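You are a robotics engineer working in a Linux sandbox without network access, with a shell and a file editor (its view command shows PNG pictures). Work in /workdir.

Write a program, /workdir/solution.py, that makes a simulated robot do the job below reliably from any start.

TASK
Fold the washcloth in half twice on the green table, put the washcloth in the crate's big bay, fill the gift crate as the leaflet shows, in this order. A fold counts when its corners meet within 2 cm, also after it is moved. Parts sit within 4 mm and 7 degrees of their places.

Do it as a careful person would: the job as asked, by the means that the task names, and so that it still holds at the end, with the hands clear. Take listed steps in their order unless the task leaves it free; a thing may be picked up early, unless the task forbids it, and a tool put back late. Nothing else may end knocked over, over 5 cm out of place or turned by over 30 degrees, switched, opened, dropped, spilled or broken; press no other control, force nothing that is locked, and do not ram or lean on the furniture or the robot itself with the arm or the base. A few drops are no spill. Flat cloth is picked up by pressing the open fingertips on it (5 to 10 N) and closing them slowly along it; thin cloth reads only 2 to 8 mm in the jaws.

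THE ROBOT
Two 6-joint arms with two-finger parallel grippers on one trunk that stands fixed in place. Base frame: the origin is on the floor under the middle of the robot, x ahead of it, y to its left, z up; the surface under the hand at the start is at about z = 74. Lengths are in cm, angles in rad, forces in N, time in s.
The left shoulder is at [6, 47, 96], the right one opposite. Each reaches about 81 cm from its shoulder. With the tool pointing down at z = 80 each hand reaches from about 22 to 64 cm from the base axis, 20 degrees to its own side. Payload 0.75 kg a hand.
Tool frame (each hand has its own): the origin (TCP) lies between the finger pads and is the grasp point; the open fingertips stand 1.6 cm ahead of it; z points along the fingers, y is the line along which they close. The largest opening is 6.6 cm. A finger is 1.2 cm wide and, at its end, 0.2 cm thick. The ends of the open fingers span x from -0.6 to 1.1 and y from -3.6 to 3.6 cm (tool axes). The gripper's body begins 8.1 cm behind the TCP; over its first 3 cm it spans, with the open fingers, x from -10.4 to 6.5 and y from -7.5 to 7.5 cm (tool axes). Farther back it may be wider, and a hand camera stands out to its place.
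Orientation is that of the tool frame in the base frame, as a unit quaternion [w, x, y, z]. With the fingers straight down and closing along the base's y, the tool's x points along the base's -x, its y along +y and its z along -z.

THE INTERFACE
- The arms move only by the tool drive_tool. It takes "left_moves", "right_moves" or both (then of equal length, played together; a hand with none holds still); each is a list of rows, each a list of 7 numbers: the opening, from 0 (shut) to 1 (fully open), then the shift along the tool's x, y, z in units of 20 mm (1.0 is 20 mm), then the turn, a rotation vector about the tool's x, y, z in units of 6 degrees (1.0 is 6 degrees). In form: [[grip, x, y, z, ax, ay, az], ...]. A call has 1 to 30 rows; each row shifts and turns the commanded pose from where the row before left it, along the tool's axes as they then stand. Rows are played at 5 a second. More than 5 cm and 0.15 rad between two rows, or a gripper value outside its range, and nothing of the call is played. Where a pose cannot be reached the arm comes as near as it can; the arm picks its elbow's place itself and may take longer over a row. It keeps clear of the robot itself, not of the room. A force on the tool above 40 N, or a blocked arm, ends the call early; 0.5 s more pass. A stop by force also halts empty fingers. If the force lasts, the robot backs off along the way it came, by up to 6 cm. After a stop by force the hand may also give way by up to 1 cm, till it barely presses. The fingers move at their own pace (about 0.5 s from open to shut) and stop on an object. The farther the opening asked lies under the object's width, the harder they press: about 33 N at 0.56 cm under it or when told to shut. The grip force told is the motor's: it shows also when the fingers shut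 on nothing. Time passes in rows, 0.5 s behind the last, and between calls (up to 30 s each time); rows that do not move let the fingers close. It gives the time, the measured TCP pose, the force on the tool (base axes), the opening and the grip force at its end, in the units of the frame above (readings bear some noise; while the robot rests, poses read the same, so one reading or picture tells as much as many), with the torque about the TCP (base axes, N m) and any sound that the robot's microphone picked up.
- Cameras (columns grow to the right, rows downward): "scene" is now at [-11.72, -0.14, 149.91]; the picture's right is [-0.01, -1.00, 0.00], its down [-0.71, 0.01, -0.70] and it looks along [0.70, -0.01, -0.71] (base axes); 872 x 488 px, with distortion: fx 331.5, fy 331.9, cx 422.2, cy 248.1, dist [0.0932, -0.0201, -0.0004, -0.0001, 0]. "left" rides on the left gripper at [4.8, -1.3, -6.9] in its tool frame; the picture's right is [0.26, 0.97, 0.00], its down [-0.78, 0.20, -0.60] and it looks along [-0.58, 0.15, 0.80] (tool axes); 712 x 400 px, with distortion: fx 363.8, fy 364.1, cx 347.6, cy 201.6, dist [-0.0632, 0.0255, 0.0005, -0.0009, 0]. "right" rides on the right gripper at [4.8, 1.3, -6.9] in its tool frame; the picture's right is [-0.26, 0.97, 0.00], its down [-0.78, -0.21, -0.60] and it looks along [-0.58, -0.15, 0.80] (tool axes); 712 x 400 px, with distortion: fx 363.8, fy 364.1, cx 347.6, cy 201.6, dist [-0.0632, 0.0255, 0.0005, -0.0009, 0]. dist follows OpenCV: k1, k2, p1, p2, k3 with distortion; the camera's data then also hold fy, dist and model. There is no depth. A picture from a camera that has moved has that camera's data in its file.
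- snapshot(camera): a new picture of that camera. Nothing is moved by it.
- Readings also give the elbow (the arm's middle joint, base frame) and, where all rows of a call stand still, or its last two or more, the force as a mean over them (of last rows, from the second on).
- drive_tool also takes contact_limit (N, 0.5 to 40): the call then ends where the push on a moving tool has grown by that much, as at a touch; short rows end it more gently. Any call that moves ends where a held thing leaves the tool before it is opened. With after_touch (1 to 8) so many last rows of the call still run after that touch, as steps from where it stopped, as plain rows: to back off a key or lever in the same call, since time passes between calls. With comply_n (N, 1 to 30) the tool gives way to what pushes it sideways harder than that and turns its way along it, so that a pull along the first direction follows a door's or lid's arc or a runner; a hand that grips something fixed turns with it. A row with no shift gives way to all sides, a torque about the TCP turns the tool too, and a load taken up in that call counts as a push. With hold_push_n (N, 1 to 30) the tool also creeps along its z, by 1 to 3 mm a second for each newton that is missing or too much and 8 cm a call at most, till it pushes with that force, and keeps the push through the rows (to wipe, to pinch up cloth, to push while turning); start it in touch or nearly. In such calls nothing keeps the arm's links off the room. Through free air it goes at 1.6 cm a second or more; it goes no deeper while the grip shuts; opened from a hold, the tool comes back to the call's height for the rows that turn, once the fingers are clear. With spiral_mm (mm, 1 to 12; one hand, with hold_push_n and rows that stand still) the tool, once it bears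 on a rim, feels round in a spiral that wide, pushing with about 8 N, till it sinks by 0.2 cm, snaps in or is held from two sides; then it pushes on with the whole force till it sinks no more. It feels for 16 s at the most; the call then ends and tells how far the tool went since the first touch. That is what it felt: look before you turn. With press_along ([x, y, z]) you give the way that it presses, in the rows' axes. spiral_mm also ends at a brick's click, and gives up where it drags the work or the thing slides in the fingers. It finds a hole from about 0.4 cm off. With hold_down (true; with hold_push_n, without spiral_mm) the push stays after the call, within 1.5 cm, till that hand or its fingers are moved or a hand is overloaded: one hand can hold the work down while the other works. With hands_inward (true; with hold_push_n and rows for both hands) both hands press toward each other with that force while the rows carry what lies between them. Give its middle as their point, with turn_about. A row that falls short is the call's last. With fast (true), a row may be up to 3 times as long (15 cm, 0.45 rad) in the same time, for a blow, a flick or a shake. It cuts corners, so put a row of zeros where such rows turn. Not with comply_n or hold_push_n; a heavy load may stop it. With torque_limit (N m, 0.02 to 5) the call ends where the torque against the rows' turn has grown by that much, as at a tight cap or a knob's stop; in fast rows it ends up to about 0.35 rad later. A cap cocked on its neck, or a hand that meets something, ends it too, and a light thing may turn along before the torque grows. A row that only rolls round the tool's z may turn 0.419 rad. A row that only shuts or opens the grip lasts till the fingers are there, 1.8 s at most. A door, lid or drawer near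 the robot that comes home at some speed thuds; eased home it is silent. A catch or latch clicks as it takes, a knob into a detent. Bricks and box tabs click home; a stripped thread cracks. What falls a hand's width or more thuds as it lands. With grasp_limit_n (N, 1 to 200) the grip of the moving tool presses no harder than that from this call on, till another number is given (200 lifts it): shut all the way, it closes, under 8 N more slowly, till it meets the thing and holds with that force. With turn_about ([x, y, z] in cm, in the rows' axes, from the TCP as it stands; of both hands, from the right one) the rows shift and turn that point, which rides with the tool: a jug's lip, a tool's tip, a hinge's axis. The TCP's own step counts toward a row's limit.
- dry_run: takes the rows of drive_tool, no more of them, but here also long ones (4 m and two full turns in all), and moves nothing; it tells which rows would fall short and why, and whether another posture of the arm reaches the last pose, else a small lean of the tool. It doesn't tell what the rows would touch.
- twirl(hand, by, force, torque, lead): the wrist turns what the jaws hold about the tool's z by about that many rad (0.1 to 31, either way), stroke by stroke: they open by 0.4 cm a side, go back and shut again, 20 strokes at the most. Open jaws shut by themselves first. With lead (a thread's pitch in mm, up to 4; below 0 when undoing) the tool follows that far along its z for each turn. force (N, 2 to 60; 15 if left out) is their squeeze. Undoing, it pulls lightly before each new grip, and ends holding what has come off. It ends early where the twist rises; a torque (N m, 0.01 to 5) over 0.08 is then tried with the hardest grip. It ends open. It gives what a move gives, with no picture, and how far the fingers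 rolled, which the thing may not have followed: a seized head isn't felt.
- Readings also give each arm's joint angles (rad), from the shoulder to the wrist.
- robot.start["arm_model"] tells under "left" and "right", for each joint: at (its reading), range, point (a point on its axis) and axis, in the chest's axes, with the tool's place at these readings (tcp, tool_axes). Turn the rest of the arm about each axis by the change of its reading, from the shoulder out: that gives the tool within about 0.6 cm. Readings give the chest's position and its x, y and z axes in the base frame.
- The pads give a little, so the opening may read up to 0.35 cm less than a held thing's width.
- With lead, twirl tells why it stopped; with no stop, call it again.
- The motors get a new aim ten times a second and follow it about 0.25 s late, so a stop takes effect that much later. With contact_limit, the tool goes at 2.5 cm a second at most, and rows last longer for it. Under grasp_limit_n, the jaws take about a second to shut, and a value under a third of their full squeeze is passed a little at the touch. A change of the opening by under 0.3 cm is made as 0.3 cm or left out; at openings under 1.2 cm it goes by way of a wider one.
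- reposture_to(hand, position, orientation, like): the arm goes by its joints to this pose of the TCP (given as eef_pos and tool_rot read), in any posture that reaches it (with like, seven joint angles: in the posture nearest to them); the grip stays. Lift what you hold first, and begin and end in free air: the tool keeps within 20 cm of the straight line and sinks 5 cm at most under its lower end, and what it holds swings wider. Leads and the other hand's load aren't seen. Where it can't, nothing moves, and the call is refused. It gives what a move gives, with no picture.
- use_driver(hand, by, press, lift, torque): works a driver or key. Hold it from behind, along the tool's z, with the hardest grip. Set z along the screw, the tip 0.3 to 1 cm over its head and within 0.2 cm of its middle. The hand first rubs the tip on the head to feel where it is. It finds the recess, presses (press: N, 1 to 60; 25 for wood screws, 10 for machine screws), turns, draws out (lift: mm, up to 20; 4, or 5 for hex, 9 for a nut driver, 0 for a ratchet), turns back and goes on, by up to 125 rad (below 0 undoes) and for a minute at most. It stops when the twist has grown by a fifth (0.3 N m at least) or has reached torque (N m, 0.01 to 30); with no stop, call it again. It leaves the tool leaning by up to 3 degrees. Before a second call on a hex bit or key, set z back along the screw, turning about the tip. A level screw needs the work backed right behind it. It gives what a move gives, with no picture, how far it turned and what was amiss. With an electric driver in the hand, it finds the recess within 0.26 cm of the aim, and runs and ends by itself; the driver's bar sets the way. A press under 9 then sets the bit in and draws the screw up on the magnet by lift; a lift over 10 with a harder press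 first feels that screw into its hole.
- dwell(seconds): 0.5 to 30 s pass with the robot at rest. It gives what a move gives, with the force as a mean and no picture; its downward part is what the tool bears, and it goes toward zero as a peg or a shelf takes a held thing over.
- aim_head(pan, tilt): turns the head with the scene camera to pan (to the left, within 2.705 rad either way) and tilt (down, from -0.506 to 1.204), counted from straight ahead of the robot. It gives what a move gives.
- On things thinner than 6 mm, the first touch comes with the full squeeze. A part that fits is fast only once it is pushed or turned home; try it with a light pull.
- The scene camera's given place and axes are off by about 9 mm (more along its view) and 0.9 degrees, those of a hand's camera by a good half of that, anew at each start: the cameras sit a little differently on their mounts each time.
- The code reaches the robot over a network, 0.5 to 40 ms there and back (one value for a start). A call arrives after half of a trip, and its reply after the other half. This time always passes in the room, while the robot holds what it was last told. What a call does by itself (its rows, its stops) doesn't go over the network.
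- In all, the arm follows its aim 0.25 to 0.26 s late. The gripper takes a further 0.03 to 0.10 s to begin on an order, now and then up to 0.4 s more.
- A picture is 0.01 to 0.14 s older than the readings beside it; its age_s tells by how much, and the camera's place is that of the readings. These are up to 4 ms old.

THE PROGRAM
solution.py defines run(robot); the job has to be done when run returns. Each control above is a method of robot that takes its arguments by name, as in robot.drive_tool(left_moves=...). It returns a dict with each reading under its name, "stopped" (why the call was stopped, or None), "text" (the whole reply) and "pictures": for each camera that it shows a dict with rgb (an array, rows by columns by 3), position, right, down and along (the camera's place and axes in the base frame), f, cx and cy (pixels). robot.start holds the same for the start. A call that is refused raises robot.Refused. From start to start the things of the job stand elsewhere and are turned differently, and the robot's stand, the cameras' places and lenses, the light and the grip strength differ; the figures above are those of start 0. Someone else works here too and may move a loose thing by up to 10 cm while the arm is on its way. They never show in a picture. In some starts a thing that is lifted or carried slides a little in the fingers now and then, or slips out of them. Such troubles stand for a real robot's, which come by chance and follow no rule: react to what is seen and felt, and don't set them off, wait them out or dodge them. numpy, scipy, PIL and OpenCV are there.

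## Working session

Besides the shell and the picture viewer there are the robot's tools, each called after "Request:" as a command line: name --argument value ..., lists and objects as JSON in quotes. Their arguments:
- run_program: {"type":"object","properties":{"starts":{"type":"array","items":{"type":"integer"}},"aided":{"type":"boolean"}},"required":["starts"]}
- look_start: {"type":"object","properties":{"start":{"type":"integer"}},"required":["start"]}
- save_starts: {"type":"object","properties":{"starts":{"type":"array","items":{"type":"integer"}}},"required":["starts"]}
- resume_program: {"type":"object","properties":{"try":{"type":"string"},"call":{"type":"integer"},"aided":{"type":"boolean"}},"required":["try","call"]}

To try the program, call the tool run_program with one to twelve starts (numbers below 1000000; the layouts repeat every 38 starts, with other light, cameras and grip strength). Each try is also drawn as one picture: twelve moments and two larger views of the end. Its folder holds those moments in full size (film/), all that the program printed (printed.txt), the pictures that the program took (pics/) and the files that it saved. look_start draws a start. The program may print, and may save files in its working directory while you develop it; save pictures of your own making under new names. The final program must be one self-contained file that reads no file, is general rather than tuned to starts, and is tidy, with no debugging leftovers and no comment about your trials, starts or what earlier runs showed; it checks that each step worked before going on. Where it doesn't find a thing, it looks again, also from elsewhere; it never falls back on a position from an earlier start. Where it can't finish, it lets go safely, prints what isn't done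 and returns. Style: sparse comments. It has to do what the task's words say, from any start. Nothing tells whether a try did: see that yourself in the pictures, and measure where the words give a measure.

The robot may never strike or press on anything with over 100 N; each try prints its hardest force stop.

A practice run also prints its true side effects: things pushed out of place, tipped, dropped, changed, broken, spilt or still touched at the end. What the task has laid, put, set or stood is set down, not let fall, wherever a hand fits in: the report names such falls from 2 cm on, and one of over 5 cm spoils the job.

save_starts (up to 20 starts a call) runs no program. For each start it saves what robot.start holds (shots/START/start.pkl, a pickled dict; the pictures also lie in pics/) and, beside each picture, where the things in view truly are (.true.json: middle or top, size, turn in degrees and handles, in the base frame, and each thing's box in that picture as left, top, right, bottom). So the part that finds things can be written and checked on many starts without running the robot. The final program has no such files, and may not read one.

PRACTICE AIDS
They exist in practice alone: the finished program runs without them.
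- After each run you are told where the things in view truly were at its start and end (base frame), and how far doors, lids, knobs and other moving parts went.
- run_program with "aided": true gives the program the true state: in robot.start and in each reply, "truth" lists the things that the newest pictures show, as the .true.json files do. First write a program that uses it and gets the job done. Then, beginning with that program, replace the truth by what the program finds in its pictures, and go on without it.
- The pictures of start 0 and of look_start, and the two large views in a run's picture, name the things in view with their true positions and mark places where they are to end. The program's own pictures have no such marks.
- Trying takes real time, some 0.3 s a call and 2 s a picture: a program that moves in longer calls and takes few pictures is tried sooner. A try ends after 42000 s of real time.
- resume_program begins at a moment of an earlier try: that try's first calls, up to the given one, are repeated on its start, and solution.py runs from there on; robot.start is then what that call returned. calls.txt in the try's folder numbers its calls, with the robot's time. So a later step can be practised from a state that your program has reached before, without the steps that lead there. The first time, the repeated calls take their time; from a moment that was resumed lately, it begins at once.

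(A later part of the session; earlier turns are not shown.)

```bash
cd /workdir; cat src/a_base.py src/c_robot.py
```

```text
import numpy as np
import cv2
from scipy.spatial import cKDTree
from scipy.spatial.transform import Rotation

TABLE = 74.0
DOWN = np.diag([-1.0, 1.0, -1.0])
SIDE = {"left": 1.0, "right": -1.0}
X, Y, Z = np.eye(3)


def vec(*v):
    return np.array(v, float)


def unit(v):
    return v / (np.linalg.norm(v, axis=-1, keepdims=True) + 1e-12)


def rexp(v):
    return cv2.Rodrigues(np.asarray(v, float))[0]


def rlog(R):
    return Rotation.from_matrix(R).as_rotvec()


def rx(deg):
    return rexp(X * np.radians(deg))


def ry(deg):
    return rexp(Y * np.radians(deg))


def rz(deg):
    return rexp(Z * np.radians(deg))


def pose(p=(0, 0, 0), R=np.eye(3)):
    T = np.eye(4)
    T[:3, :3], T[:3, 3] = R, p
    return T


def inv(T):
    return pose(-T[:3, :3].T @ T[:3, 3], T[:3, :3].T)


def apply(T, P):
    return np.asarray(P, float) @ T[:3, :3].T + T[:3, 3]


def twist(v):
    return pose(v[:3], rexp(v[3:]))


def untwist(T):
    return np.r_[T[:3, 3], rlog(T[:3, :3])]


def shifted(T, d):
    return pose(T[:3, 3] + d, T[:3, :3])


def blend(A, B, t):
    R = A[:3, :3] @ rexp(t * rlog(A[:3, :3].T @ B[:3, :3]))
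    return pose(A[:3, 3] + t * (B[:3, 3] - A[:3, 3]), R)
from src.b_vision import *


# Arms

LOW = vec(-3.054, -1.815, 0.035, -3.054, -1.833, -3.054)
HIGH = vec(3.054, 1.222, 3.107, 3.054, 2.199, 3.054)
EASY_LOW = vec(-1.7, -1.3, 0.5, -1.7, 0.3, -2.93)
EASY_HIGH = vec(1.7, 1.15, 2.8, 1.7, 2.12, 2.93)
UPPER, FORE, HAND = vec(5.955, 0, 30), 30.0, 19.97
OPEN = 6.6
FINGER_LINES = (((0.877, 0.244, 1.45), (1.62, 1.802, -2.2)), ((0.3, -0.016, 1.516), (-0.3, -0.013, 1.494)),
                ((-0.139, -0.005, 1.45), (-1.956, 0.496, -3.6)))
FINGER_HULLS = (
    [(0.85, -0.02, 1.55), (0.85, 0.25, 1.55), (-0.2, -0.02, 1.55), (-0.2, 0.25, 1.55), (1.7, 1.95, -2.5),
     (1.9, 0.45, -3.6), (1.9, 2.3, -3.6), (-2.6, 0.6, -5.4), (-2.6, 2.3, -5.4)],
    [(x, y, z) for y in (0.45, 2.55) for x, z in ((1.9, -3.6), (2.6, -4.35), (2.9, -5.2), (2.7, -6.2), (-2.6, -6.2))])


def lattice(x0, x1, y0, y1, z0, z1, step=1.4):
    """Points on a box's surface."""
    axes = [np.linspace(a, b, int(np.ceil((b - a) / step)) + 1) for a, b in ((x0, x1), (y0, y1), (z0, z1))]
    P = np.stack(np.meshgrid(*axes), -1).reshape(-1, 3)
    return P[((P == P.min(0)) | (P == P.max(0))).any(1)]


FINGER = np.array([(x, y, z) for z in np.linspace(1.6, -8, 17)
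                   for x in np.linspace(np.interp(-z, (-1.6, 3.6, 5), (-0.6, -2.1, -2.8)),
                                        np.interp(-z, (-1.6, 3.6, 5), (0.9, 1.9, 2.9)), 4)
                   for y in (np.interp(-z, (0, 3.6), (0, 0.4)), np.interp(-z, (-1.6, 3.6), (0.27, 2.5)))])
PALM = np.vstack([lattice(-3.6, 3.6, -7.5, 7.5, -11.1, -8.1), lattice(3.3, 6.5, -3, 3, -9, -5.8),
                  lattice(-10.4, -3.6, -2.6, 2.6, -15, -8.3)])


class Trouble(Exception):
    pass


def shoulder(name):
    return vec(6, 47 * SIDE[name], 96)


def links(name, q):
    s = -SIDE[name]
    T = pose(shoulder(name), rexp(Z * s * q[0]))
    out = [T]
    for p, turn in ((0 * Z, Y * q[1]), (UPPER, Y * q[2]), (FORE * Z, Z * s * q[3]), (0 * Z, Y * q[4]),
                    (HAND * Z, Z * s * q[5])):
        T = T @ pose(p, rexp(turn))
        out.append(T)
    return out


def forward(name, q):
    return links(name, q)[-1]


def inverse(name, T):
    s = -SIDE[name]
    w = T[:3, 3] - HAND * T[:3, 2] - shoulder(name)
    upper, bend = np.linalg.norm(UPPER), np.arctan2(UPPER[0], UPPER[2])
    c = (w @ w - upper ** 2 - FORE ** 2) / (2 * upper * FORE)
    elbow = np.arccos(np.clip(c, -1, 1))
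    lean = np.arctan2(np.hypot(w[0], w[1]), w[2]) - np.arctan2(FORE * np.sin(elbow), upper + FORE * np.cos(elbow))
    pan = np.arctan2(w[1], w[0])
    W = (rexp(Z * pan) @ rexp(Y * (lean + elbow))).T @ T[:3, :3]
    return vec(s * pan, lean - bend, elbow + bend, s * np.arctan2(W[1, 2], W[0, 2]),
               np.arccos(np.clip(W[2, 2], -1, 1)), s * np.arctan2(W[2, 1], -W[2, 0]))


def slopes(f, n, h=1e-4):
    """Twist of the pose f(x), in its own frame, for each part of x near 0."""
    back = inv(f(np.zeros(n)))
    return np.array([untwist(back @ f(h * e)) for e in np.eye(n)]).T / h


class Arm:
    """An arm whose poses are true ones: the readings' errors, once estimated, are taken out."""

    def __init__(self, name):
        self.name, self.side = name, SIDE[name]
        self.error = np.zeros(18)
        along, right = unit(vec(-0.577, 0.153 * self.side, 0.802)), unit(vec(0.256 * self.side, 0.967, 0))
        down = unit(np.cross(along, right))
        self.mount = pose((4.76, -1.26 * self.side, -7.0), np.c_[np.cross(down, along), down, along])
        self.way, self.trim = np.zeros(6), np.zeros(6)
        self.opening = OPEN
        self.travel, self.load = np.zeros(6), np.zeros((0, 3))
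        self.q = self.aim = self.command = self.width = self.force = None
        self.lost = True

    def read(self, reply):
        q = np.delete(np.array(reply[self.name + "_joint angles"], float), 2)
        T = forward(self.name, q)
        J = T[:3, :3] @ slopes(lambda d: forward(self.name, q + d), 6)[:3]
        self.q = q + J.T @ np.linalg.solve(J @ J.T + 100 * np.eye(3), reply[self.name + "_eef_pos"] - T[:3, 3])
        self.width = reply[self.name + "_grip_width"]
        self.force = np.array(reply[self.name + "_wrist_force"], float)

    def base(self, error):
        return pose(shoulder(self.name)) @ twist(error[:6]) @ pose(-shoulder(self.name))

    def tool(self, q=None, error=None):
        error = self.error if error is None else error
        return self.base(error) @ forward(self.name, (self.q if q is None else q) + error[6:12] + error[12:])

    def camera(self):
        return self.tool() @ self.mount

    def target(self):
        return self.tool(self.aim)

    def joints(self, T):
        return inverse(self.name, inv(self.base(self.error)) @ T) - self.error[6:12] - self.error[12:]

    def reaches(self, T, spare=0.0):
        q = self.joints(T)
        return bool((q > EASY_LOW + spare).all() and (q < EASY_HIGH - spare).all())

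    def order(self, q):
        """The pose to command so that the joints, with their sag and friction, come to q."""
        reach = np.linalg.norm((links(self.name, q)[3][:3, 3] - shoulder(self.name))[:2])
        sag = vec(0, -0.45 * reach, -5.5, 0, -3, 0)
        friction = vec(1.6, 0.8 + 0.23 * reach, 5.3, 2.6, 3.5, 2.0)
        self.way = np.where(np.abs(q - self.aim) > 7e-4, np.sign(q - self.aim), self.way)
        self.travel += np.abs(q - self.aim)
        self.aim = q
        return forward(self.name, np.clip(q + (sag + friction * self.way) / 1000 + self.trim, LOW + 0.02, HIGH - 0.02))

    def line(self, *poses, start=None, step=3.0, turn=0.1):
        """Joint angles, a row apart, along straight lines through the poses."""
        start = self.aim if start is None else start
        path, A = [], self.tool(start)
        for B in poses:
            d = untwist(inv(A) @ B)
            n = int(max(np.linalg.norm(d[:3]) / step, np.linalg.norm(d[3:]) / turn)) + 1
            path += [self.joints(blend(A, B, (i + 1) / n)) for i in range(n)]
            A = B
        steps = np.abs(np.diff([start, *path], axis=0))
        if steps.max() > 0.6 or np.min(path, 0)[2] < 0.25 or (np.abs(np.array(path)[:, [3, 5]]) > 3.03).any():
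            raise Trouble(f"the {self.name} arm cannot follow a path")
        return path

    def swing(self, goal, start=None, step=3.0, turn=0.1):
        """Joint angles, a row apart, as the joints turn evenly to those of goal."""
        start = self.aim if start is None else start
        T = [self.tool(start + (goal - start) * t) for t in np.linspace(0, 1, 7)]
        d = np.array([untwist(inv(a) @ b) for a, b in zip(T, T[1:])])
        n = int(6 * max(np.linalg.norm(d[:, :3], axis=1).max() / step, np.linalg.norm(d[:, 3:], axis=1).max() / turn))
        return [start + (goal - start) * t for t in np.linspace(0, 1, n + 2)[1:]]

    def finger_points(self, points, width=None):
        half = Y * (self.width if width is None else width) / 2
        return [(np.array(points, float) + half) * (1, s, 1) for s in (-1, 1)]

    def hull(self, q, width=None):
        """Points of the hand and forearm, each with a radius, in the base frame."""
        frames = [self.base(self.error) @ T for T in links(self.name, q + self.error[6:12] + self.error[12:])]
        P = apply(frames[5], np.vstack([*self.finger_points(FINGER, self.opening if width is None else width), PALM,
                                        self.load]))
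        wrist = frames[3][:3, 3]
        spine = np.vstack([np.linspace(apply(frames[5], -13 * Z), wrist, 3), np.linspace(wrist, frames[2][:3, 3], 9)])
        return np.vstack([P, spine]), np.r_[np.zeros(len(P)), np.full(len(spine), 4.5)]

    def mask_fingers(self, view):
        mask = np.zeros((view.h, view.w), np.uint8)
        for hull in FINGER_HULLS:
            for P in self.finger_points(hull):
                C = apply(inv(self.mount), P)
                C[:, 2] = np.maximum(C[:, 2], 0.3)
                C = (C[:, None] + np.linspace(0, 1, 9)[:, None, None, None] * (C[None] - C[:, None])).reshape(-1, 3)
                uv = view.project(C[np.hypot(C[:, 0], C[:, 1]) < 1.7 * C[:, 2]])
                if len(uv) > 2:
                    cv2.fillConvexPoly(mask, cv2.convexHull(uv.round().astype(np.int32)), 1)
        view.free = cv2.dilate(mask, np.ones((7, 7), np.uint8)) == 0

    def fit_mount(self, view):
        """Finds how the camera sits on the hand from the outline of the open fingers."""
        view.free[:] = True
        P, D, step = [], [], []
        for (a, b), n, sign in zip(np.array(FINGER_LINES), (30, 8, 30), (-1, 1, 1)):
            for s, p in zip((-1, 1), self.finger_points(a + np.linspace(0.03, 1, n)[:, None] * (b - a))):
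                P.append(p)
                D.append(np.tile(unit(b - a) * (1, s, 1), (n, 1)))
                step.append(np.full((n, 3), 60.0 * s * sign))
        edges = np.vstack(P), np.vstack(D), np.vstack(step)
        J = slopes(lambda d: inv(self.mount @ twist(d)), 6)
        cov = J @ np.diag(vec(0.4, 0.4, 0.65, 0.006, 0.006, 0.006) ** 2) @ J.T
        nominal = inv(self.mount)
        fits = [fit_edges(view, M, edges, cov) for M in search_edges(view, nominal, edges, cov)]
        M, _, share = max(fits, key=lambda fit: fit[2])
        if share > 0.7:
            self.mount = inv(fit_edges(view, M, edges, cov, (2, 1.5, 1), nominal)[0])
        return share > 0.7


class Body:
    """Both arms and the cameras."""

    def __init__(self, robot):
        self.robot = robot
        self.left, self.right = self.arms = Arm("left"), Arm("right")
        self.tones = {}
        for arm in self.arms:
            arm.read(robot.start)
            arm.aim, arm.command = arm.q, forward(arm.name, arm.q)

    def note(self, *words):
        pass

    def call(self, control, **arguments):
        reply = getattr(self.robot, control)(**arguments)
        for arm in self.arms:
            arm.read(reply)
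        return reply

    def look(self, arm=None):
        name = arm.name if arm else "scene"
        view = View(self.robot.snapshot(camera=name)["pictures"][name])
        if arm:
            arm.mask_fingers(view)
        tone, share = view.table_tone()
        if share > self.tones.get(name, (0, -1))[1]:
            self.tones[name] = tone, share
        view.arm = arm
        view.sort_colours(self.tones[name][0])
        return view

    def anchor(self, arm):
        """Rows are relative; a move by the joints tells again where the commanded pose lies."""
        arm.aim, arm.trim = arm.q, np.zeros(6)
        T = arm.order(arm.q)
        x, y, z, w = Rotation.from_matrix(T[:3, :3]).as_quat().tolist()
        try:
            self.call("reposture_to", hand=arm.name, position=T[:3, 3].tolist(), orientation=[w, x, y, z])
        except self.robot.Refused:
            return
        arm.command, arm.lost = T, False

    def play(self, paths, openings=None, **options):
        """Plays joint paths of one or both arms together. Gives why it stopped early, or None."""
        count = max(map(len, paths.values()))
        for first in range(0, count, 30):
            moves = {}
            for arm, path in paths.items():
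                rows = moves[arm.name + "_moves"] = []
                for i in range(first, min(first + 30, count)):
                    if openings and arm in openings:
                        arm.opening = openings[arm][min(i, len(openings[arm]) - 1)]
                    T = arm.order(path[min(i, len(path) - 1)])
                    d = untwist(inv(arm.command) @ T)
                    d /= max(1, np.linalg.norm(d[:3]) / 4.9, np.linalg.norm(d[3:]) / 0.148)
                    arm.command = arm.command @ twist(d)
                    rows.append(np.r_[np.clip(arm.opening / OPEN, 0, 1), d[:3] / 2, d[3:] / np.radians(6)].tolist())
            stopped = self.call("drive_tool", **moves, **options)["stopped"]
            for arm in paths:
                if stopped or np.abs(arm.q - arm.aim).max() > 0.15:
                    arm.aim, arm.command, arm.lost = arm.q, forward(arm.name, arm.q), True
                    stopped = stopped or "fell short"
            if stopped:
                return stopped
        return None

    def go(self, arm, *poses, step=3.0, turn=0.1):
        return self.play({arm: arm.line(*poses, step=step, turn=turn)})

    def settle(self, goals, within=0.1, tries=4):
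        """In free air, trims the commands until the tools rest at their goals."""
        for _ in range(tries):
            paths = {}
            for arm, T in goals.items():
                miss = untwist(inv(arm.tool()) @ T)
                if np.linalg.norm(miss[:3]) + 8 * np.linalg.norm(miss[3:]) > within:
                    arm.trim = np.clip(arm.trim + np.clip(arm.aim - arm.q, -0.02, 0.02), -0.04, 0.04)
                    arm.aim = arm.q
                    paths[arm] = arm.line(T)
            if not paths or self.play(paths):
                return

    def grip(self, arm, opening, rows=2, **options):
        return self.play({arm: [arm.aim] * rows}, {arm: [opening]}, **options)
```

```bash
cd /workdir; cat src/d_world.py src/e_setup.py
```

```text
from src.c_robot import *


# Where things are

CRATE = Shape([(-10.2, 10.2, -17.1, 17.1, 0, 0.6, "wood"), (-9.6, 9.6, -3.7, -3.1, 0.6, 5.2, "wood"),
               (-10.2, -9.6, -17.1, 17.1, 0, 5.2, "wood"), (9.6, 10.2, -17.1, 17.1, 0, 5.2, "wood"),
               (-9.6, 9.6, -17.1, -16.5, 0, 5.2, "wood"), (-9.6, 9.6, 16.5, 17.1, 0, 5.2, "wood")])
RACK_BASE = (-10.4, 10.4, -5.6, 5.6, 0, 1.4, "rack")
RACK = Shape([RACK_BASE, (-9.5, 9.5, 4.35, 4.65, 0.4, 4.6, "purple"), (-9.5, 3.1, -0.15, 0.15, 0.4, 4.6, "purple"),
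              (-9.5, 3.1, -4.65, -4.35, 0.4, 4.6, "purple"), (4.7, 9.7, -2.3, -2.1, 0.4, 6.0, "card")])
JARS = {paint: Shape(tubes=[(2.5, 0, 7.1, paint), (1.25, 7.1, 9.8, paint)]) for paint in ("orange", "blue")}
JARS |= {paint: Shape(tubes=[(2.6, 0, top, paint)])
         for paint, top in (("pink", 7.4), ("green", 7.4), ("white", 6.4), ("black", 6.4))}
LEAFLET = Shape([(0, 1, -21, 21, 0, 28.2, "card")], step=5)
PLAY = np.radians((0.06, 0.1, 0.1, 0.3, 0.3, 0.3))
PARTS = {"scene": slice(0, 6), "crate": slice(6, 9), "rack": slice(9, 12), "left": slice(12, 30), "right": slice(30, 48)}


def on_plane(view, camera, uv, z):
    d = view.rays(uv) @ camera[:3, :3].T
    return camera[:3, 3] + d * ((z - camera[2, 3]) / np.minimum(d[..., 2:], -0.05))


def blobs(mask, least=30):
    """Outlines of a mask's patches, the largest first."""
    found = cv2.findContours(mask.astype(np.uint8), cv2.RETR_EXTERNAL, cv2.CHAIN_APPROX_NONE)[0]
    return [c[:, 0].astype(float) for c in sorted(found, key=cv2.contourArea, reverse=True) if cv2.contourArea(c) > least]


def rectangle(P):
    """Middle, length, width and the long side's angle of the smallest rectangle round points."""
    middle, (a, b), angle = cv2.minAreaRect(P[:, :2].astype(np.float32))
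    return vec(*middle), max(a, b), min(a, b), np.radians(angle + 90 * (b > a))


def locate_jar(view, camera, paint, spots):
    """The spot on which a jar's colour best fills its outline without spilling over, and the score."""
    tubes = JARS[paint].tubes
    spots = spots[view.shows(camera, spots + Z * (tubes[-1][2] - 0.3), paint) > 0.5]
    if not len(spots):
        return None, 0.0
    ahead = unit((spots - camera[:3, 3]) * (1, 1, 0))
    frames = np.stack([ahead, np.cross(Z, ahead), np.broadcast_to(Z, ahead.shape)], 1)
    turn = np.linspace(0, 2 * np.pi, 8, endpoint=False)
    inside = [(0.75 * r * np.cos(a), 0.75 * r * np.sin(a), z) for r, _, top, _ in tubes for a in turn
              for z in (top - 0.1, top - 1.2)]
    r, _, top, _ = tubes[-1]
    outside = [((r + 0.9) * np.cos(a), (r + 0.9) * np.sin(a), top + 0.2) for a in np.linspace(-1, 1, 5)]
    outside += [(0, s * (tubes[0][0] + 0.8), tubes[0][2] - d) for s in (-1, 1) for d in (0, 1, 2)]
    foot = [(0, s * 1.6, z) for s in (-1, 0, 1) for z in (0.8, 2, 3.2)]
    def share(P, *paints):
        return view.shows(camera, spots[:, None] + np.array(P) @ frames, *paints).mean(1)

    score = share(inside, paint) - share(outside, paint) - 0.5 * share(foot, "table") + 0.2 * share(outside, "table")
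    return spots[score.argmax()], score.max()


def table_spots(x0, x1, y0, y1, step):
    return np.stack(np.meshgrid(np.arange(x0, x1, step), np.arange(y0, y1, step), [TABLE]), -1).reshape(-1, 3)


class World:
    """A Kalman filter over the crate, the rack and the errors of the scene camera and both arms."""

    def __init__(self, body):
        self.body = body
        arm = np.r_[0.4, 0.4, 0.4, np.radians((0.45, 0.45, 0.45, 0.8, 1, 1, 1.5, 1.5, 2.5)), PLAY]
        self.x = np.zeros(48)
        self.cov = np.diag(np.r_[0.6, 0.6, 1.0, [0.01] * 3, np.zeros(6), arm, arm] ** 2)
        for arm in body.arms:
            arm.error = self.x[PARTS[arm.name]]
        self.shapes = {"crate": CRATE, "rack": RACK}
        self.found, self.jars, self.leaflet = set(), {}, None

    def solids(self, *without):
        """Everything known to stand on the table, as shapes and their poses."""
        things = {name: (self.shapes[name], self.place(name)) for name in self.found}
        things |= {paint: (JARS[paint], pose(p)) for paint, p in self.jars.items()}
        if self.leaflet is not None:
            things["leaflet"] = LEAFLET, self.leaflet
        return [thing for name, thing in things.items() if name not in without]

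    def clearance(self, P, radius=0.0, without=(), floor=True):
        """How near points come to things; up to 3 cm is told."""
        radius = np.broadcast_to(radius, len(P))
        least = min(3.0, (P[:, 2] - radius).min() - TABLE) if floor else 3.0
        for shape, T in self.solids(*without):
            Q = apply(inv(T), P)
            near = np.linalg.norm(Q - shape.middle, axis=1) - radius < shape.radius + least
            if near.any():
                least = min(least, (shape.distance(Q[near]) - radius[near]).min())
        return least

    def place(self, name, x=None):
        x, y, yaw = (self.x if x is None else x)[PARTS[name]]
        return pose((x, y, TABLE), rexp(Z * yaw))

    def camera(self, view, x=None):
        x = self.x if x is None else x
        if view.arm:
            return view.arm.tool(error=x[PARTS[view.arm.name]]) @ view.arm.mount
        return view.told @ twist(x[PARTS["scene"]])

    def reset(self, name, value, doubt):
        part = PARTS[name]
        self.x[part] = value
        self.cov[part], self.cov[:, part] = 0, 0
        self.cov[part, part] = np.diag(vec(*doubt) ** 2)

    def age(self):
        """The play in a joint is forgotten as the joint moves."""
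        for arm in self.body.arms:
            i = np.arange(48)[PARTS[arm.name]][12:]
            keep = np.exp(-arm.travel / 0.12 - arm.travel.max() / 1.0)
            self.x[i] *= keep
            self.cov[i] *= keep[:, None]
            self.cov[:, i] *= keep
            self.cov[i, i] += (1 - keep ** 2) * PLAY ** 2
            arm.travel = np.zeros(6)

    def relation(self, view, name):
        """A thing's pose in the camera as a function of the state, its slopes, and the doubt about it."""
        def seen(x):
            return inv(self.camera(view, x)) @ self.place(name, x)

        H = slopes(lambda d: seen(self.x + d), 48)
        J = slopes(lambda d: twist(d) @ seen(self.x), 6)
        noise = J @ np.diag(vec(0.03, 0.03, 0.06, 0.001, 0.001, 0.001) ** 2) @ J.T
        return seen, H, H @ self.cov @ H.T + noise

    def match(self, view, name, others=()):
        self.age()
        seen, _, cov = self.relation(view, name)
        shape, T, expected = self.shapes[name], self.place(name), seen(self.x)
        return match_shape(view, shape, T, expected, cov, others)

    def observe(self, view, name, others=(), least=0.5):
        """Takes in what a picture shows of the crate or the rack. Tells whether it was where expected."""
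        M, info, share = self.match(view, name, others)
        self.body.note("observe", name, view.arm and view.arm.name, share, untwist(inv(self.relation(view, name)[0](self.x)) @ M))
        if share < least:
            return False
        start = self.x.copy()
        for _ in range(3):
            seen, H, cov = self.relation(view, name)
            gain = self.cov @ H.T @ np.linalg.inv(cov)
            self.x[:] = start + gain @ (untwist(inv(seen(self.x)) @ M) + H @ (self.x - start))
        self.cov -= gain @ (cov - np.linalg.inv(info + np.linalg.inv(cov))) @ gain.T
        self.cov = (self.cov + self.cov.T) / 2
        return True

    def find(self, view, name, others=()):
        """Finds the crate or the rack anywhere in a picture."""
        paints, height, size, turn = {"crate": (("wood",), 3.0, (35, 24), np.pi / 2),
                                      "rack": (("wood", "purple"), 1.5, (22, 14), 0)}[name]
        mask = cv2.morphologyEx(view.mask(*paints).astype(np.uint8), cv2.MORPH_CLOSE, np.ones((3, 3)))
        mask = cv2.morphologyEx(mask, cv2.MORPH_OPEN, np.ones((5, 5)))
        before, tries = (self.x.copy(), self.cov.copy()), []
        for outline in blobs(mask, 300)[:4]:
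            middle, length, width, yaw = rectangle(on_plane(view, self.camera(view), outline, TABLE + height))
            for half in (0, np.pi) if np.abs(vec(length, width) / size - 1).max() < 0.35 else ():
                value = (*middle, (yaw + turn + half + np.pi) % (2 * np.pi) - np.pi)
                self.reset(name, value, (1.5, 1.5, 0.08))
                tries.append((self.match(view, name, others)[2], value))
        if tries:
            self.reset(name, max(tries)[1], (1.5, 1.5, 0.08))
            if self.observe(view, name, others):
                self.found.add(name)
                return True
        self.x[:], self.cov = before
        return False

    def find_leaflet(self, view):
        """The leaflet is a tent whose white front rises from the table."""
        camera, best = self.camera(view), 0.6
        across = np.linspace(-20, 20, 9)
        probes = (([(0.25, y, 0.7) for y in across], "white", 0.2), ([(-0.9, y, 0) for y in across], "table", 0.25),
                  ([(0.36 * z, y, z) for y in across for z in (4, 10, 20)], "white", 0.35),
                  ([(0.36 * z, y, z) for y in (-21.8, 21.8) for z in (2, 5)], "table", 0.2))
        spots = table_spots(45, 95, -35, 40, 0.7)
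        spots = spots[view.shows(camera, spots + 2 * Z + 0.7 * X, "table") < 0.5]
        for yaw in range(-30, 31, 2) if len(spots) else ():
            score = sum(weight * view.shows(camera, spots[:, None] + np.array(P) @ rz(yaw).T, paint).mean(1)
                        for P, paint, weight in probes)
            if score.max() > best:
                best, self.leaflet = score.max(), pose(spots[score.argmax()], rz(yaw) @ ry(20))

    def find_jar(self, view, paint, near=None, within=12.0):
        """Looks for a jar on the green table, or round a place, and takes note of where it stands."""
        camera = self.camera(view)
        spots = table_spots(24, 100, -72, 30, 0.5) if near is None else \
            table_spots(near[0] - within, near[0] + within, near[1] - within, near[1] + within, 0.4)
        for shape, T in self.solids(*JARS):
            spots = spots[shape.distance(apply(inv(T), spots + 0.3 * Z)) > 1.5]
        if self.leaflet is not None:
            Q = apply(inv(self.leaflet), spots)
            spots = spots[(Q[:, 0] < 0) | (np.abs(Q[:, 1]) > 22)]
        spot, score = locate_jar(view, camera, paint, spots)
        self.body.note("jar", paint, spot, score)
        if score < 0.6:
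            return False
        T, cov = pose(spot), np.diag(vec(0.5, 0.5, 0.1, 1e-3, 1e-3, 1e-3) ** 2)
        M, _, share = match_shape(view, JARS[paint], T, inv(camera) @ T, cov, self.solids(paint))
        self.body.note("fit", (camera @ M)[:3, 3], share)
        self.jars[paint] = vec(*(camera @ M)[:2, 3], TABLE) if share > 0.4 else spot
        return True
from src.d_world import *


# Getting ready

def facing(yaw, lean=0.0):
    """Fingers down, camera looking toward yaw; a lean swings the fingertips that way."""
    return rz(yaw) @ ry(-lean) @ DOWN


def bearing(arm, p):
    d = vec(*p[:2]) - shoulder(arm.name)[:2]
    return np.degrees(np.arctan2(d[1], d[0]))


def vantage(arm, target, R, distance, spot=(0, -0.3)):
    """The tool's pose from which the hand's camera shows a target at a spot of its picture."""
    return pose(target - distance * R @ arm.mount[:3, :3] @ unit(vec(*spot, 1)) - R @ arm.mount[:3, 3], R)


class Setup:
    def __init__(self, robot):
        self.body = Body(robot)
        self.world = World(self.body)
        self.left, self.right = self.arms = self.body.arms

    def room(self, arm, q, width=None, without=(), floor=True):
        return self.world.clearance(*arm.hull(q, width), without, floor)

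    def apart(self, q_left, q_right):
        (P, r), (Q, s) = self.left.hull(q_left), self.right.hull(q_right)
        thin = cKDTree(P[r == 0]).query(Q)[0] - s
        thick = np.linalg.norm(P[r > 0][:, None] - Q, axis=2) - r[r > 0][:, None] - s
        return min(thin.min(), thick.min())

    def raised(self, arm, T, height):
        """Joint angles for a pose higher up, and nearer or more upright where it has to be."""
        back = unit((shoulder(arm.name) - T[:3, 3]) * (1, 1, 0))
        up = shifted(T, Z * max(0, height - T[2, 3]))
        upright = pose(up[:3, 3], rexp(np.cross(T[:3, 2], -Z)) @ T[:3, :3])
        poses = (shifted(blend(up, upright, t), back * d) for d in range(0, 20, 2) for t in (0, 0.3, 0.6, 1))
        return arm.joints(next((U for U in poses if arm.reaches(U)), T))

    def route(self, arm, goal, without=()):
        """The lowest of a few ways to a goal that keeps clear of things."""
        here, end = arm.target(), arm.joints(goal)
        ends = [(T[:3, 3], self.room(arm, q, None, without)) for T, q in ((here, arm.aim), (goal, end))]
        ways = []
        for height in (0, 84, 89, 94, 100, 107):
            stops = [arm.aim] + [self.raised(arm, T, height) for T in (here, goal) if T[2, 3] < height - 1] + [end]
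            spare = min(self.room(arm, q, None, without) - min(
                [2.0] + [room - 0.2 + 0.15 * np.linalg.norm(arm.tool(q)[:3, 3] - p) for p, room in ends])
                for a, b in zip(stops, stops[1:]) for q in arm.swing(b, a, step=2.0))
            ways.append((spare, [q for a, b in zip(stops, stops[1:]) for q in arm.swing(b, a, step=4.0, turn=0.135)]))
            if spare >= 0:
                break
        spare, path = max(ways, key=lambda way: way[0])
        if spare < -1.0:
            raise Trouble(f"the {arm.name} arm has no free way")
        return path

    def travel(self, goals, without=()):
        for arm in goals:
            if arm.lost:
                self.body.anchor(arm)
        paths = {arm: self.route(arm, goal, without) for arm, goal in goals.items()}
        stopped = self.body.play(paths)
        if stopped:
            raise Trouble(f"an arm was stopped on its way ({stopped})")

    def park(self, *arms):
        self.travel({arm: pose((36, 45 * arm.side, 101), DOWN) for arm in arms or self.arms})

    def inspect(self, name, views):
        """Lets hands look at the crate or the rack: views gives each a target and a heading."""
        goals = {}
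        for arm, (target, yaw) in views.items():
            poses = (vantage(arm, target, facing(yaw, lean), 30) for lean in range(0, 40, 5))
            goals[arm] = next((T for T in poses if arm.reaches(T)), None)
        goals = {arm: T for arm, T in goals.items() if T is not None}
        if goals:
            self.travel(goals)
        return [self.world.observe(self.body.look(arm), name[arm]) for arm in goals]

    def prepare(self):
        body, world = self.body, self.world
        self.park()
        body.call("aim_head", pan=-0.1, tilt=0.85)
        for arm in self.arms:
            for yaw in (25, -25, None):
                if arm.fit_mount(body.look(arm)):
                    break
                if yaw is None:
                    raise Trouble(f"the {arm.name} camera does not show the fingers")
                self.travel({arm: pose((40, 35 * arm.side, 96), facing(yaw, -15))})
        view = body.look()
        for name in ("crate", "rack"):
            if not world.find(view, name):
                raise Trouble(f"the {name} was not found")
        world.find_leaflet(view)
        for paint in JARS:
            world.find_jar(view, paint)
        crate, rack = (apply(world.place(name), 3 * Z) for name in ("crate", "rack"))
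        for yaw in (0, 80, -80):
            self.inspect({self.left: "rack", self.right: "crate"}, {self.left: (rack, -yaw), self.right: (crate, yaw)})
        self.park(self.right)
        self.inspect({self.left: "crate"}, {self.left: (crate + 10 * Y, -70)})
        self.park(self.left)
```

```bash
cd /workdir; cat cl.py m8.py m9.py m13.py spy.py res.sh build.sh pics.py truth.py dev.py
```

```text
def cloth_points(job, arm=None, z=74.3):
    v=job.body.look(arm); m=v.mask('cloth').astype(np.uint8)
    m=cv2.morphologyEx(m,cv2.MORPH_OPEN,np.ones((3,3)))
    warm=v.img[...,0]+v.img[...,1]-2*v.img[...,2]
    level=(np.median(warm[m>0])+np.median(warm[v.mask('table')]))/2
    warm=np.where(cv2.morphologyEx(m,cv2.MORPH_CLOSE,np.ones((7,7)))>0,np.maximum(warm,level+20),np.where(cv2.dilate(m,np.ones((5,5)))>0,warm,0))
    B=blobs(cv2.resize(warm.astype(np.float32),None,fx=3,fy=3)>level,2000)
    uv=(np.vstack(B if arm else B[:1])-1)/3
    v.free=cv2.erode(v.free.astype(np.uint8),np.ones((7,7)))>0
    return on_plane(v,job.world.camera(v),uv[v.sees(uv)],z)[:,:2]
def sharpen(P,c,u,span=6):
    lines=[]
    for s in (45,-45):
        d=rz(s)[:2,:2]@u; n=vec(-d[1],d[0]); a,b=(P-c)@d,(P-c)@n
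        k=vec(0,0)
        for tol in (1.5,0.6,0.25):
            m=(a>1.0)&(a<span)&(np.abs(b-np.polyval(k,a))<np.minimum(tol,.8*a))
            if m.sum()<15 or np.ptp(a[m])<1.5: return None
            k=np.polyfit(a[m],b[m],1)
        lines.append((n-k[0]*d,k[1]))
    return c+np.linalg.solve([l[0] for l in lines],[l[1] for l in lines])
def true_corners(job):
    t=job.body.robot.truth.get('washcloth',[{}])[0]
    return np.array(t.get('own_corners',np.zeros((4,3)))),t.get('top_z'),t.get('lies_open')
def cloth_corners(job):
    P=cloth_points(job)
    mid,a,b,yaw=rectangle(P); yaw=(yaw+np.pi/4)%(np.pi/2)-np.pi/4
    R=rexp(Z*yaw)[:2,:2]; C=[]
    for d in ((-1,1),(-1,-1),(1,-1),(1,1)):
        c=P[np.argmax(P@R@d)]; s=sharpen(P,c,-unit(R@d)); C.append(c if s is None else s)
    C=np.array(C); T,top,op=true_corners(job)
    note('outline',C,'true',T,top,op)
    return C,np.degrees(yaw)
def tip_pose(p,R): return pose(p-1.6*R[:,2],R)
def heading(u): return np.degrees(np.arctan2(u[1],u[0]))
def pinch(job,spots,w=3.0,push=6,z=74.35,keep=1):
    """spots: arm -> (place between the open fingertips, R, direction in which the hand follows while closing)"""
    b=job.body
    G={a:tip_pose(vec(*p,z+max(0,-.88*R[2,0],.3*R[2,0])),R) for a,(p,R,u) in spots.items()}
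    for a in G: a.opening=w
    note('room',[job.room(a,a.joints(G[a]),floor=False) for a in G])
    up={a:shifted(T,1.6*Z) for a,T in G.items()}
    job.travel(up); b.settle(up,0.2)
    b.play({a:a.line(shifted(G[a],-.1*Z),step=.6) for a in G}); note('down',[(a.tool()[:3,3]-G[a][:3,3],a.force) for a in G])
    b.play({a:[a.aim]*4 for a in G},hold_push_n=push); note('push',[(a.tool()[:3,3]-G[a][:3,3],a.force) for a in G])
    shift={a:vec(*spots[a][2],0) for a in G}
    b.play({a:[a.joints(shifted(G[a],shift[a]*min(1,t)-.1*Z)) for t in np.arange(1,12)/10] for a in G},{a:np.linspace(w,0,11)[1:] for a in G},hold_push_n=push)
    G={a:shifted(G[a],shift[a]) for a in G}; note('shut',[(a.tool()[:3,3]-G[a][:3,3],a.force,a.width) for a in G])
    G={a:a.tool() for a in G}
    b.play({a:a.line(shifted(G[a],2.5*Z),step=1) for a in G}); note('up',[(a.tool()[:3,3]-G[a][:3,3],a.force,a.width) for a in G])
    for a in G: b.anchor(a)
    return G
def carry(job,tips,Rs,step=1.5):
    """tips: arm -> list of fingertip places"""
    n=max(int(np.linalg.norm(np.diff([apply(a.target(),1.6*Z),*P],axis=0),axis=1).sum()/step)+1 for a,P in tips.items())
    paths={}
    for a,P in tips.items():
        P=np.array([apply(a.target(),1.6*Z),*P]); s=np.r_[0,np.cumsum(np.linalg.norm(np.diff(P,axis=0),axis=1))]; s/=s[-1]
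        paths[a]=[a.joints(tip_pose(vec(*(np.interp(t,s,c) for c in P.T)),blend(a.target(),pose(R=Rs[a]),t)[:3,:3])) for t in np.linspace(0,1,n+1)[1:]]
    note('carry',[[a.reaches(a.tool(q)) for q in p].count(False) for a,p in paths.items()],job.body.play(paths),[(apply(a.tool(),1.6*Z),a.width) for a in tips])
def gaps(job):
    T=true_corners(job)[0]
    note('GAPS 0-3',T[3]-T[0],'1-2',T[2]-T[1],'max',max(np.linalg.norm(a-b) for a in T for b in T))
def tips(a): return apply(a.tool(),1.6*Z)
def tc(job,tag):
    job.body.look(); T,top,op=true_corners(job); note(tag,T,top,op,'max gap',max(np.linalg.norm(a-b) for a in T for b in T)); return T
def sweep(job,keys,step=1.5,**k):
    """keys: arm -> list of tool poses; equal counts"""
    paths={a:[] for a in keys}; A={a:a.target() for a in keys}
    for i in range(len(next(iter(keys.values())))):
        d=[untwist(inv(A[a])@keys[a][i]) for a in keys]
        n=int(max(max(np.linalg.norm(e[:3])/step,np.linalg.norm(e[3:])/.12) for e in d))+1
        for a in keys:
            paths[a]+=[a.joints(blend(A[a],keys[a][i],(j+1)/n)) for j in range(n)]; A[a]=keys[a][i]
    note('sweep',[[a.reaches(a.tool(q)) for q in p].count(False) for a,p in paths.items()],job.body.play(paths,**k),[(tips(a),a.width) for a in keys])
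def dry(job,keys):
    moves={}
    for a,Ts in keys.items():
        A=a.command; rows=[]
        for T in Ts:
            B=forward(a.name,a.joints(T)); d=untwist(inv(A)@B); A=B
            rows.append(np.r_[a.opening/OPEN,d[:3]/2,d[3:]/np.radians(6)].tolist())
        moves[a.name+'_moves']=rows
    return job.body.robot.dry_run(**moves)
@guarded
def run(robot):
    job=resumed(robot,Setup); b=job.body; w=job.world; L,R=job.arms
    C,yaw=cloth_corners(job); Q=rz(yaw)[:2,:2]; o=4.0; side=3.5
    Rs={L:facing(yaw-90,5),R:facing(yaw+90,5)}
    G=pinch(job,{L:((C[0]+C[3])/2+Q@(.3,-side),Rs[L],(0,0)),R:((C[1]+C[2])/2+Q@(.3,side),Rs[R],(0,0))},o)
    P={a:tips(a) for a in G}; half=29.7/2-side; y=0
    def at(*xh): return {a:[tip_pose(vec(x,y+a.side*half,74.3+h),ry(-t)@facing(-90*a.side,5)) for x,h,t in xh] for a in G}
    sweep(job,at((P[L][0],10,0),(50,14.5,15)),2.0); tc(job,'hang')
    sweep(job,at((41.6,11.5,25))); tc(job,'touch'); b.look(L)
    sweep(job,at((31,0.9,40))); tc(job,'laid'); b.look(L)
    b.play({a:[a.aim]*3+a.line(a.target()@pose(-6*Z),step=1.5) for a in G},{a:[1,1.6] for a in G}); b.look(L)
    job.park(); T=tc(job,'fold1')
    checkpoint(job,'fold1')
    if max(np.linalg.norm(T[0]-T[3]),np.linalg.norm(T[1]-T[2]))>2.5: return
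    m=T.mean(0)[:2]-(7,0.5); Rs={R:facing(0,5)}
    G=pinch(job,{R:(m,Rs[R],(0,0))},5.0,7,z=74.6)
    tc(job,'pinched'); b.look(R)
    def at(*xh): return {R:[tip_pose(vec(x,-4,74.3+h),ry(-t)@facing(90,0)) for x,h,t in xh]}
    sweep(job,{R:[shifted(R.target(),12*Z)]},2.0); tc(job,'hang'); b.look(R)
    sweep(job,at((50,14.5,20)),2.0); tc(job,'hang'); b.look(R)
    sweep(job,at((41.6,11.2,25))); tc(job,'touch'); b.look(R)
    sweep(job,at((31.5,1.2,40))); tc(job,'laid'); b.look(R)
    job.T=R.target(); checkpoint(job,'laid2')
    b.play({a:[a.aim]*3+a.line(a.target()@pose(-6*Z),step=1.5) for a in G},{a:[2,2.6] for a in G}); b.look(R); tc(job,'fold2')
    checkpoint(job,'fold2')
@guarded
def run(robot):
    job=resumed(robot,Setup); b=job.body; w=job.world; L,R=job.arms
    T=tc(job,'start'); edge=4.0; o=5.5
    m=T.mean(0)[:2]-(edge,-0.7); Rs={R:facing(0,5)}
    G=pinch(job,{R:(m,Rs[R],(0,0))},o,7,z=74.6)
    tc(job,'pinched')
    K=w.place('crate'); wall=apply(K,(0,17.1,0))[1]; yt=wall+8
    def at(*v): return {R:[tip_pose(vec(x,y,74.3+h),rx(t)@facing(0,5)) for x,y,h,t in v]}
    sweep(job,at((m[0],m[1]+3,10,5),(39,yt+19,15,20)),2.0); tc(job,'hang'); b.look(R)
    sweep(job,at((39,yt+9.5,11,20))); tc(job,'touch')
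    sweep(job,at((39,yt,1.2,22))); tc(job,'laid'); b.look(R)
    b.grip(R,3.0); tc(job,'open'); b.look(R); b.grip(R,0); note(R.width)
    checkpoint(job,'fold2')
    x=K[0,3]+7.4-edge
    sweep(job,at((x,wall+3,7,10),(x,wall-2,7,5),(x,wall-7,3,5))); tc(job,'rim')
    sweep(job,at((x,wall-16,2.2,10))); tc(job,'in')
    b.play({R:[R.aim]*2+R.line(R.target()@pose(-8*Z),step=1.5)},{R:[2,2.6]}); b.look(R); job.park(R); tc(job,'put')
    job.travel({R:vantage(R,vec(K[0,3]+7,wall-3,75),facing(-90,-10),16)}); b.look(R)
@guarded
def run(robot):
    job=resumed(robot,Setup); b=job.body; w=job.world; L,R=job.arms
    T=tc(job,'start'); o=5.0; K=np.array(robot.truth['washcloth'][0]['corners'])[:,:2]
    far=(T[2]+T[3])[:2]/2; near=(K[0]+K[3])/2; u=unit(far-near); yaw=heading(u); n=vec(-u[1],u[0]); note('yaw',yaw)
    far=far-2.3*u+.3*n; near=near+2.0*u+.3*n; gap=np.linalg.norm(far-near); c=(far+near)/2
    Rs={R:facing(yaw,3),L:facing(yaw,36)}
    for a in (L,R): a.opening=o
    note('apart',job.apart(L.joints(tip_pose(vec(*near,75),Rs[L])),R.joints(tip_pose(vec(*far,75),Rs[R]))),gap,far,near)
    job.travel({R:tip_pose(vec(*far,82)-8*Y,Rs[R]),L:tip_pose(vec(*near,82)+10*Y+X,Rs[L])})
    sweep(job,{R:[tip_pose(vec(*far,77),Rs[R])],L:[tip_pose(vec(*near,77.4),Rs[L])]},3)
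    G=pinch(job,{R:(far,Rs[R],(0,0)),L:(near,Rs[L],(0,0))},o,6,z=74.6)
    tc(job,'pinched')
    def at(*v): return {a:[tip_pose(vec(x,y,74.3+h)+rz(-psi)@X*(-a.side*gap/2),rz(-psi)@rx(tl if a is L else tr)@facing(0,36 if a is L else 3)) for x,y,h,psi,tl,tr in v] for a in (L,R)}
    sweep(job,at((*c,6,0,0,0),(c[0],c[1],16.5,0,10,10)),2.0); tc(job,'hang')
    checkpoint(job,'hang')
    sweep(job,at((37.5,8,15.5,10,22,25)),2.0); tc(job,'hang')
    sweep(job,at((37.5,-1,11,10,15,25))); tc(job,'touch')
    sweep(job,at((37.5,-9.5,1.5,5,8,25))); tc(job,'laid')
    b.play({a:[a.aim]*2 for a in G},{a:[2.8] for a in G}); tc(job,'open')
    checkpoint(job,'fold2')
import pickle, time, traceback, os
np.set_printoptions(precision=2, suppress=True, linewidth=220)
LOG = open('log.txt', 'w'); TIMES = open('times.txt', 'w')
def fmt(w):
    if isinstance(w, (float, np.floating)): return f'{w:.2f}'
    if isinstance(w, np.ndarray): return np.array2string(w, precision=2).replace('\n', '')
    if isinstance(w, (list, tuple)): return '(' + ' '.join(map(fmt, w)) + ')'
    return str(w)
class Spy:
    def __init__(s, robot): s.r, s.start, s.Refused, s.n, s.last, s.truth = robot, robot.start, robot.Refused, 0, robot.start, {}; s.keep(robot.start)
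    def keep(s, r):
        t = r.get('truth')
        if t:
            new = {}
            for x in (t['things'] if isinstance(t, dict) else t): new.setdefault(x['name'], []).append(x)
            s.truth.update(new)
    def __getattr__(s, name):
        def f(**k):
            s.n += 1; t0 = time.time()
            try: r = getattr(s.r, name)(**k)
            except s.Refused as e:
                note('REFUSED', name, e); raise
            s.keep(r); TIMES.write(f"{s.n} {name} {r.get('time', 0):.1f} {time.time() - t0:.1f} {time.time() % 1e4:.0f}\n"); TIMES.flush()
            if 'time' in r: s.last = r
            if r.get('stopped'): note('STOPPED', name, r['stopped'])
            return r
        return f
SPY = [None]
def note(*w):
    LOG.write(f'{SPY[0].n:03d} ' + ' '.join(map(fmt, w)) + '\n'); LOG.flush()
Body.note = lambda self, *w: note(*w)
def checkpoint(job, tag):
    r = job.body.robot; job.body.robot = None
    pickle.dump(job.__dict__, open(f'cp_{tag}.pkl', 'wb')) if False else pickle.dump(dump(job), open(f'cp_{tag}.pkl', 'wb'))
    job.body.robot = r; note('CHECKPOINT', tag, 'call', r.n)
def dump(job):
    import copy
    plain = lambda o: {k: v for k, v in o.__dict__.items() if is_plain(v)}
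    return dict(job=plain(job), world=plain(job.world), body=plain(job.body), arms=[plain(a) for a in job.arms])
def is_plain(v):
    if isinstance(v, dict): return all(is_plain(k) and is_plain(x) for k, x in v.items())
    if isinstance(v, (list, tuple, set)): return all(map(is_plain, v))
    return v is None or isinstance(v, (np.ndarray, np.generic, str, int, float, bool))
def restore(job, path, call):
    d = pickle.loads(path); d['body'].pop('robot', None)
    job.__dict__.update(d['job']); job.world.__dict__.update(d['world']); job.body.__dict__.update(d['body'])
    for a, x in zip(job.arms, d['arms']):
        a.__dict__.update(x); a.error = job.world.x[PARTS[a.name]]
    job.body.robot.n = call
def guarded(f):
    def run(robot):
        SPY[0] = Spy(robot)
        try: f(SPY[0])
        except Exception:
            LOG.write(traceback.format_exc()); LOG.flush(); print(traceback.format_exc()[-300:])
    return run
#!/bin/bash
# res.sh RUN tag : embeds a checkpoint in tmp/res.py
python3 - $1 $2 <<'PY'
import sys,glob,base64,re
d=sorted(glob.glob('runs/'+sys.argv[1]+'*'))[0]
n=re.findall(r'CHECKPOINT '+sys.argv[2]+r' call (\d+)',open(d+'/log.txt').read())[-1]
b=base64.b64encode(open(f'{d}/cp_{sys.argv[2]}.pkl','rb').read()).decode()
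open('tmp/res.py','w').write(f'''BLOB = "{b}"
def resumed(robot, cls):
    import base64
    job = cls.__new__(cls); keep = robot.start
    if 'left_joint angles' not in keep: robot.start = robot.dwell(seconds=0.5)
    job.__init__(robot); restore(job, base64.b64decode(BLOB), {n} + robot.n)
    return job
''')
print('resume',d,'call',n)
PY
#!/bin/bash
# build.sh [extra files...]: concatenates src/*.py (and dev mains) into solution.py
python3 - "$@" <<'PY'
import sys,glob,re
parts=[]
for f in sorted(glob.glob('src/[a-z]_*.py'))+sys.argv[1:]:
    t=''.join(l for l in open(f) if not l.startswith('from src.'))
    parts.append(t.strip('\n'))
open('solution.py','w').write('\n\n\n'.join(parts)+'\n')
PY
python3 -m py_compile solution.py && wc -l solution.py
import sys,glob,cv2
from dev import grid
# pics.py run cols scale names...
run=sorted(glob.glob('runs/'+sys.argv[1]+'*'))[0]; n=int(sys.argv[2]); k=float(sys.argv[3])
fs=[]
for a in sys.argv[4:] or ['']:
    crop=None
    if ':' in a: a,c=a.split(':'); crop=list(map(int,c.split(',')))
    for f in sorted(glob.glob(f'{run}/{a}.png' if '/' in a else f'{run}/pics/*{a}*.png')): fs.append((f,crop))
ims=[]
for f,c in fs:
    im=cv2.imread(f)
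    if c: im=im[c[1]:c[3],c[0]:c[2]]
    im=cv2.resize(im,None,fx=k,fy=k,interpolation=cv2.INTER_AREA if k<1 else cv2.INTER_CUBIC)
    cv2.putText(im,f.split('/')[-1][:-4],(3,14),0,.45,(0,0,255),1); ims.append(im)
grid(ims,n); print(len(ims))
import json,glob,numpy as np
def things(s):
    out={}
    for c in ('left','right','scene'):
        for t in json.load(open(f'shots/{s}/pics/000_{c}.true.json'))['things']:
            l=out.setdefault(t['name'],[])
            k=t.get('centre',t.get('top'))
            if all(k!=u.get('centre',u.get('top')) for u in l): l.append(t)
    return out
from src.b_vision import *
import pickle, kin
np.set_printoptions(precision=2,suppress=True,linewidth=200)
def loadpic(p):
    p=dict(p)
    if p['rgb'].ndim<3: p['rgb']=cv2.imdecode(p['rgb'],1)
    return p
def draw(view,M,edges,im=None,col=(0,0,255),k=1):
    if im is None: im=cv2.resize(cv2.cvtColor(view.rgb,cv2.COLOR_RGB2BGR),None,fx=k,fy=k,interpolation=cv2.INTER_CUBIC)
    for u,v in (view.project(apply(M,edges[0]))+.5)*k-.5:
        if abs(u)<1e4 and abs(v)<1e4: cv2.circle(im,(int(round(u)),int(round(v))),1 if k>1 else 0,col,-1)
    return im
def grid(ims,n,path='tmp/m.png'):
    ims=list(ims); h=max(i.shape[0] for i in ims); w=max(i.shape[1] for i in ims)
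    ims=[cv2.copyMakeBorder(i,0,h-i.shape[0],0,w-i.shape[1],0) for i in ims]
    while len(ims)%n: ims.append(ims[0]*0)
    cv2.imwrite(path,np.vstack([np.hstack(ims[i:i+n]) for i in range(0,len(ims),n)]))
```

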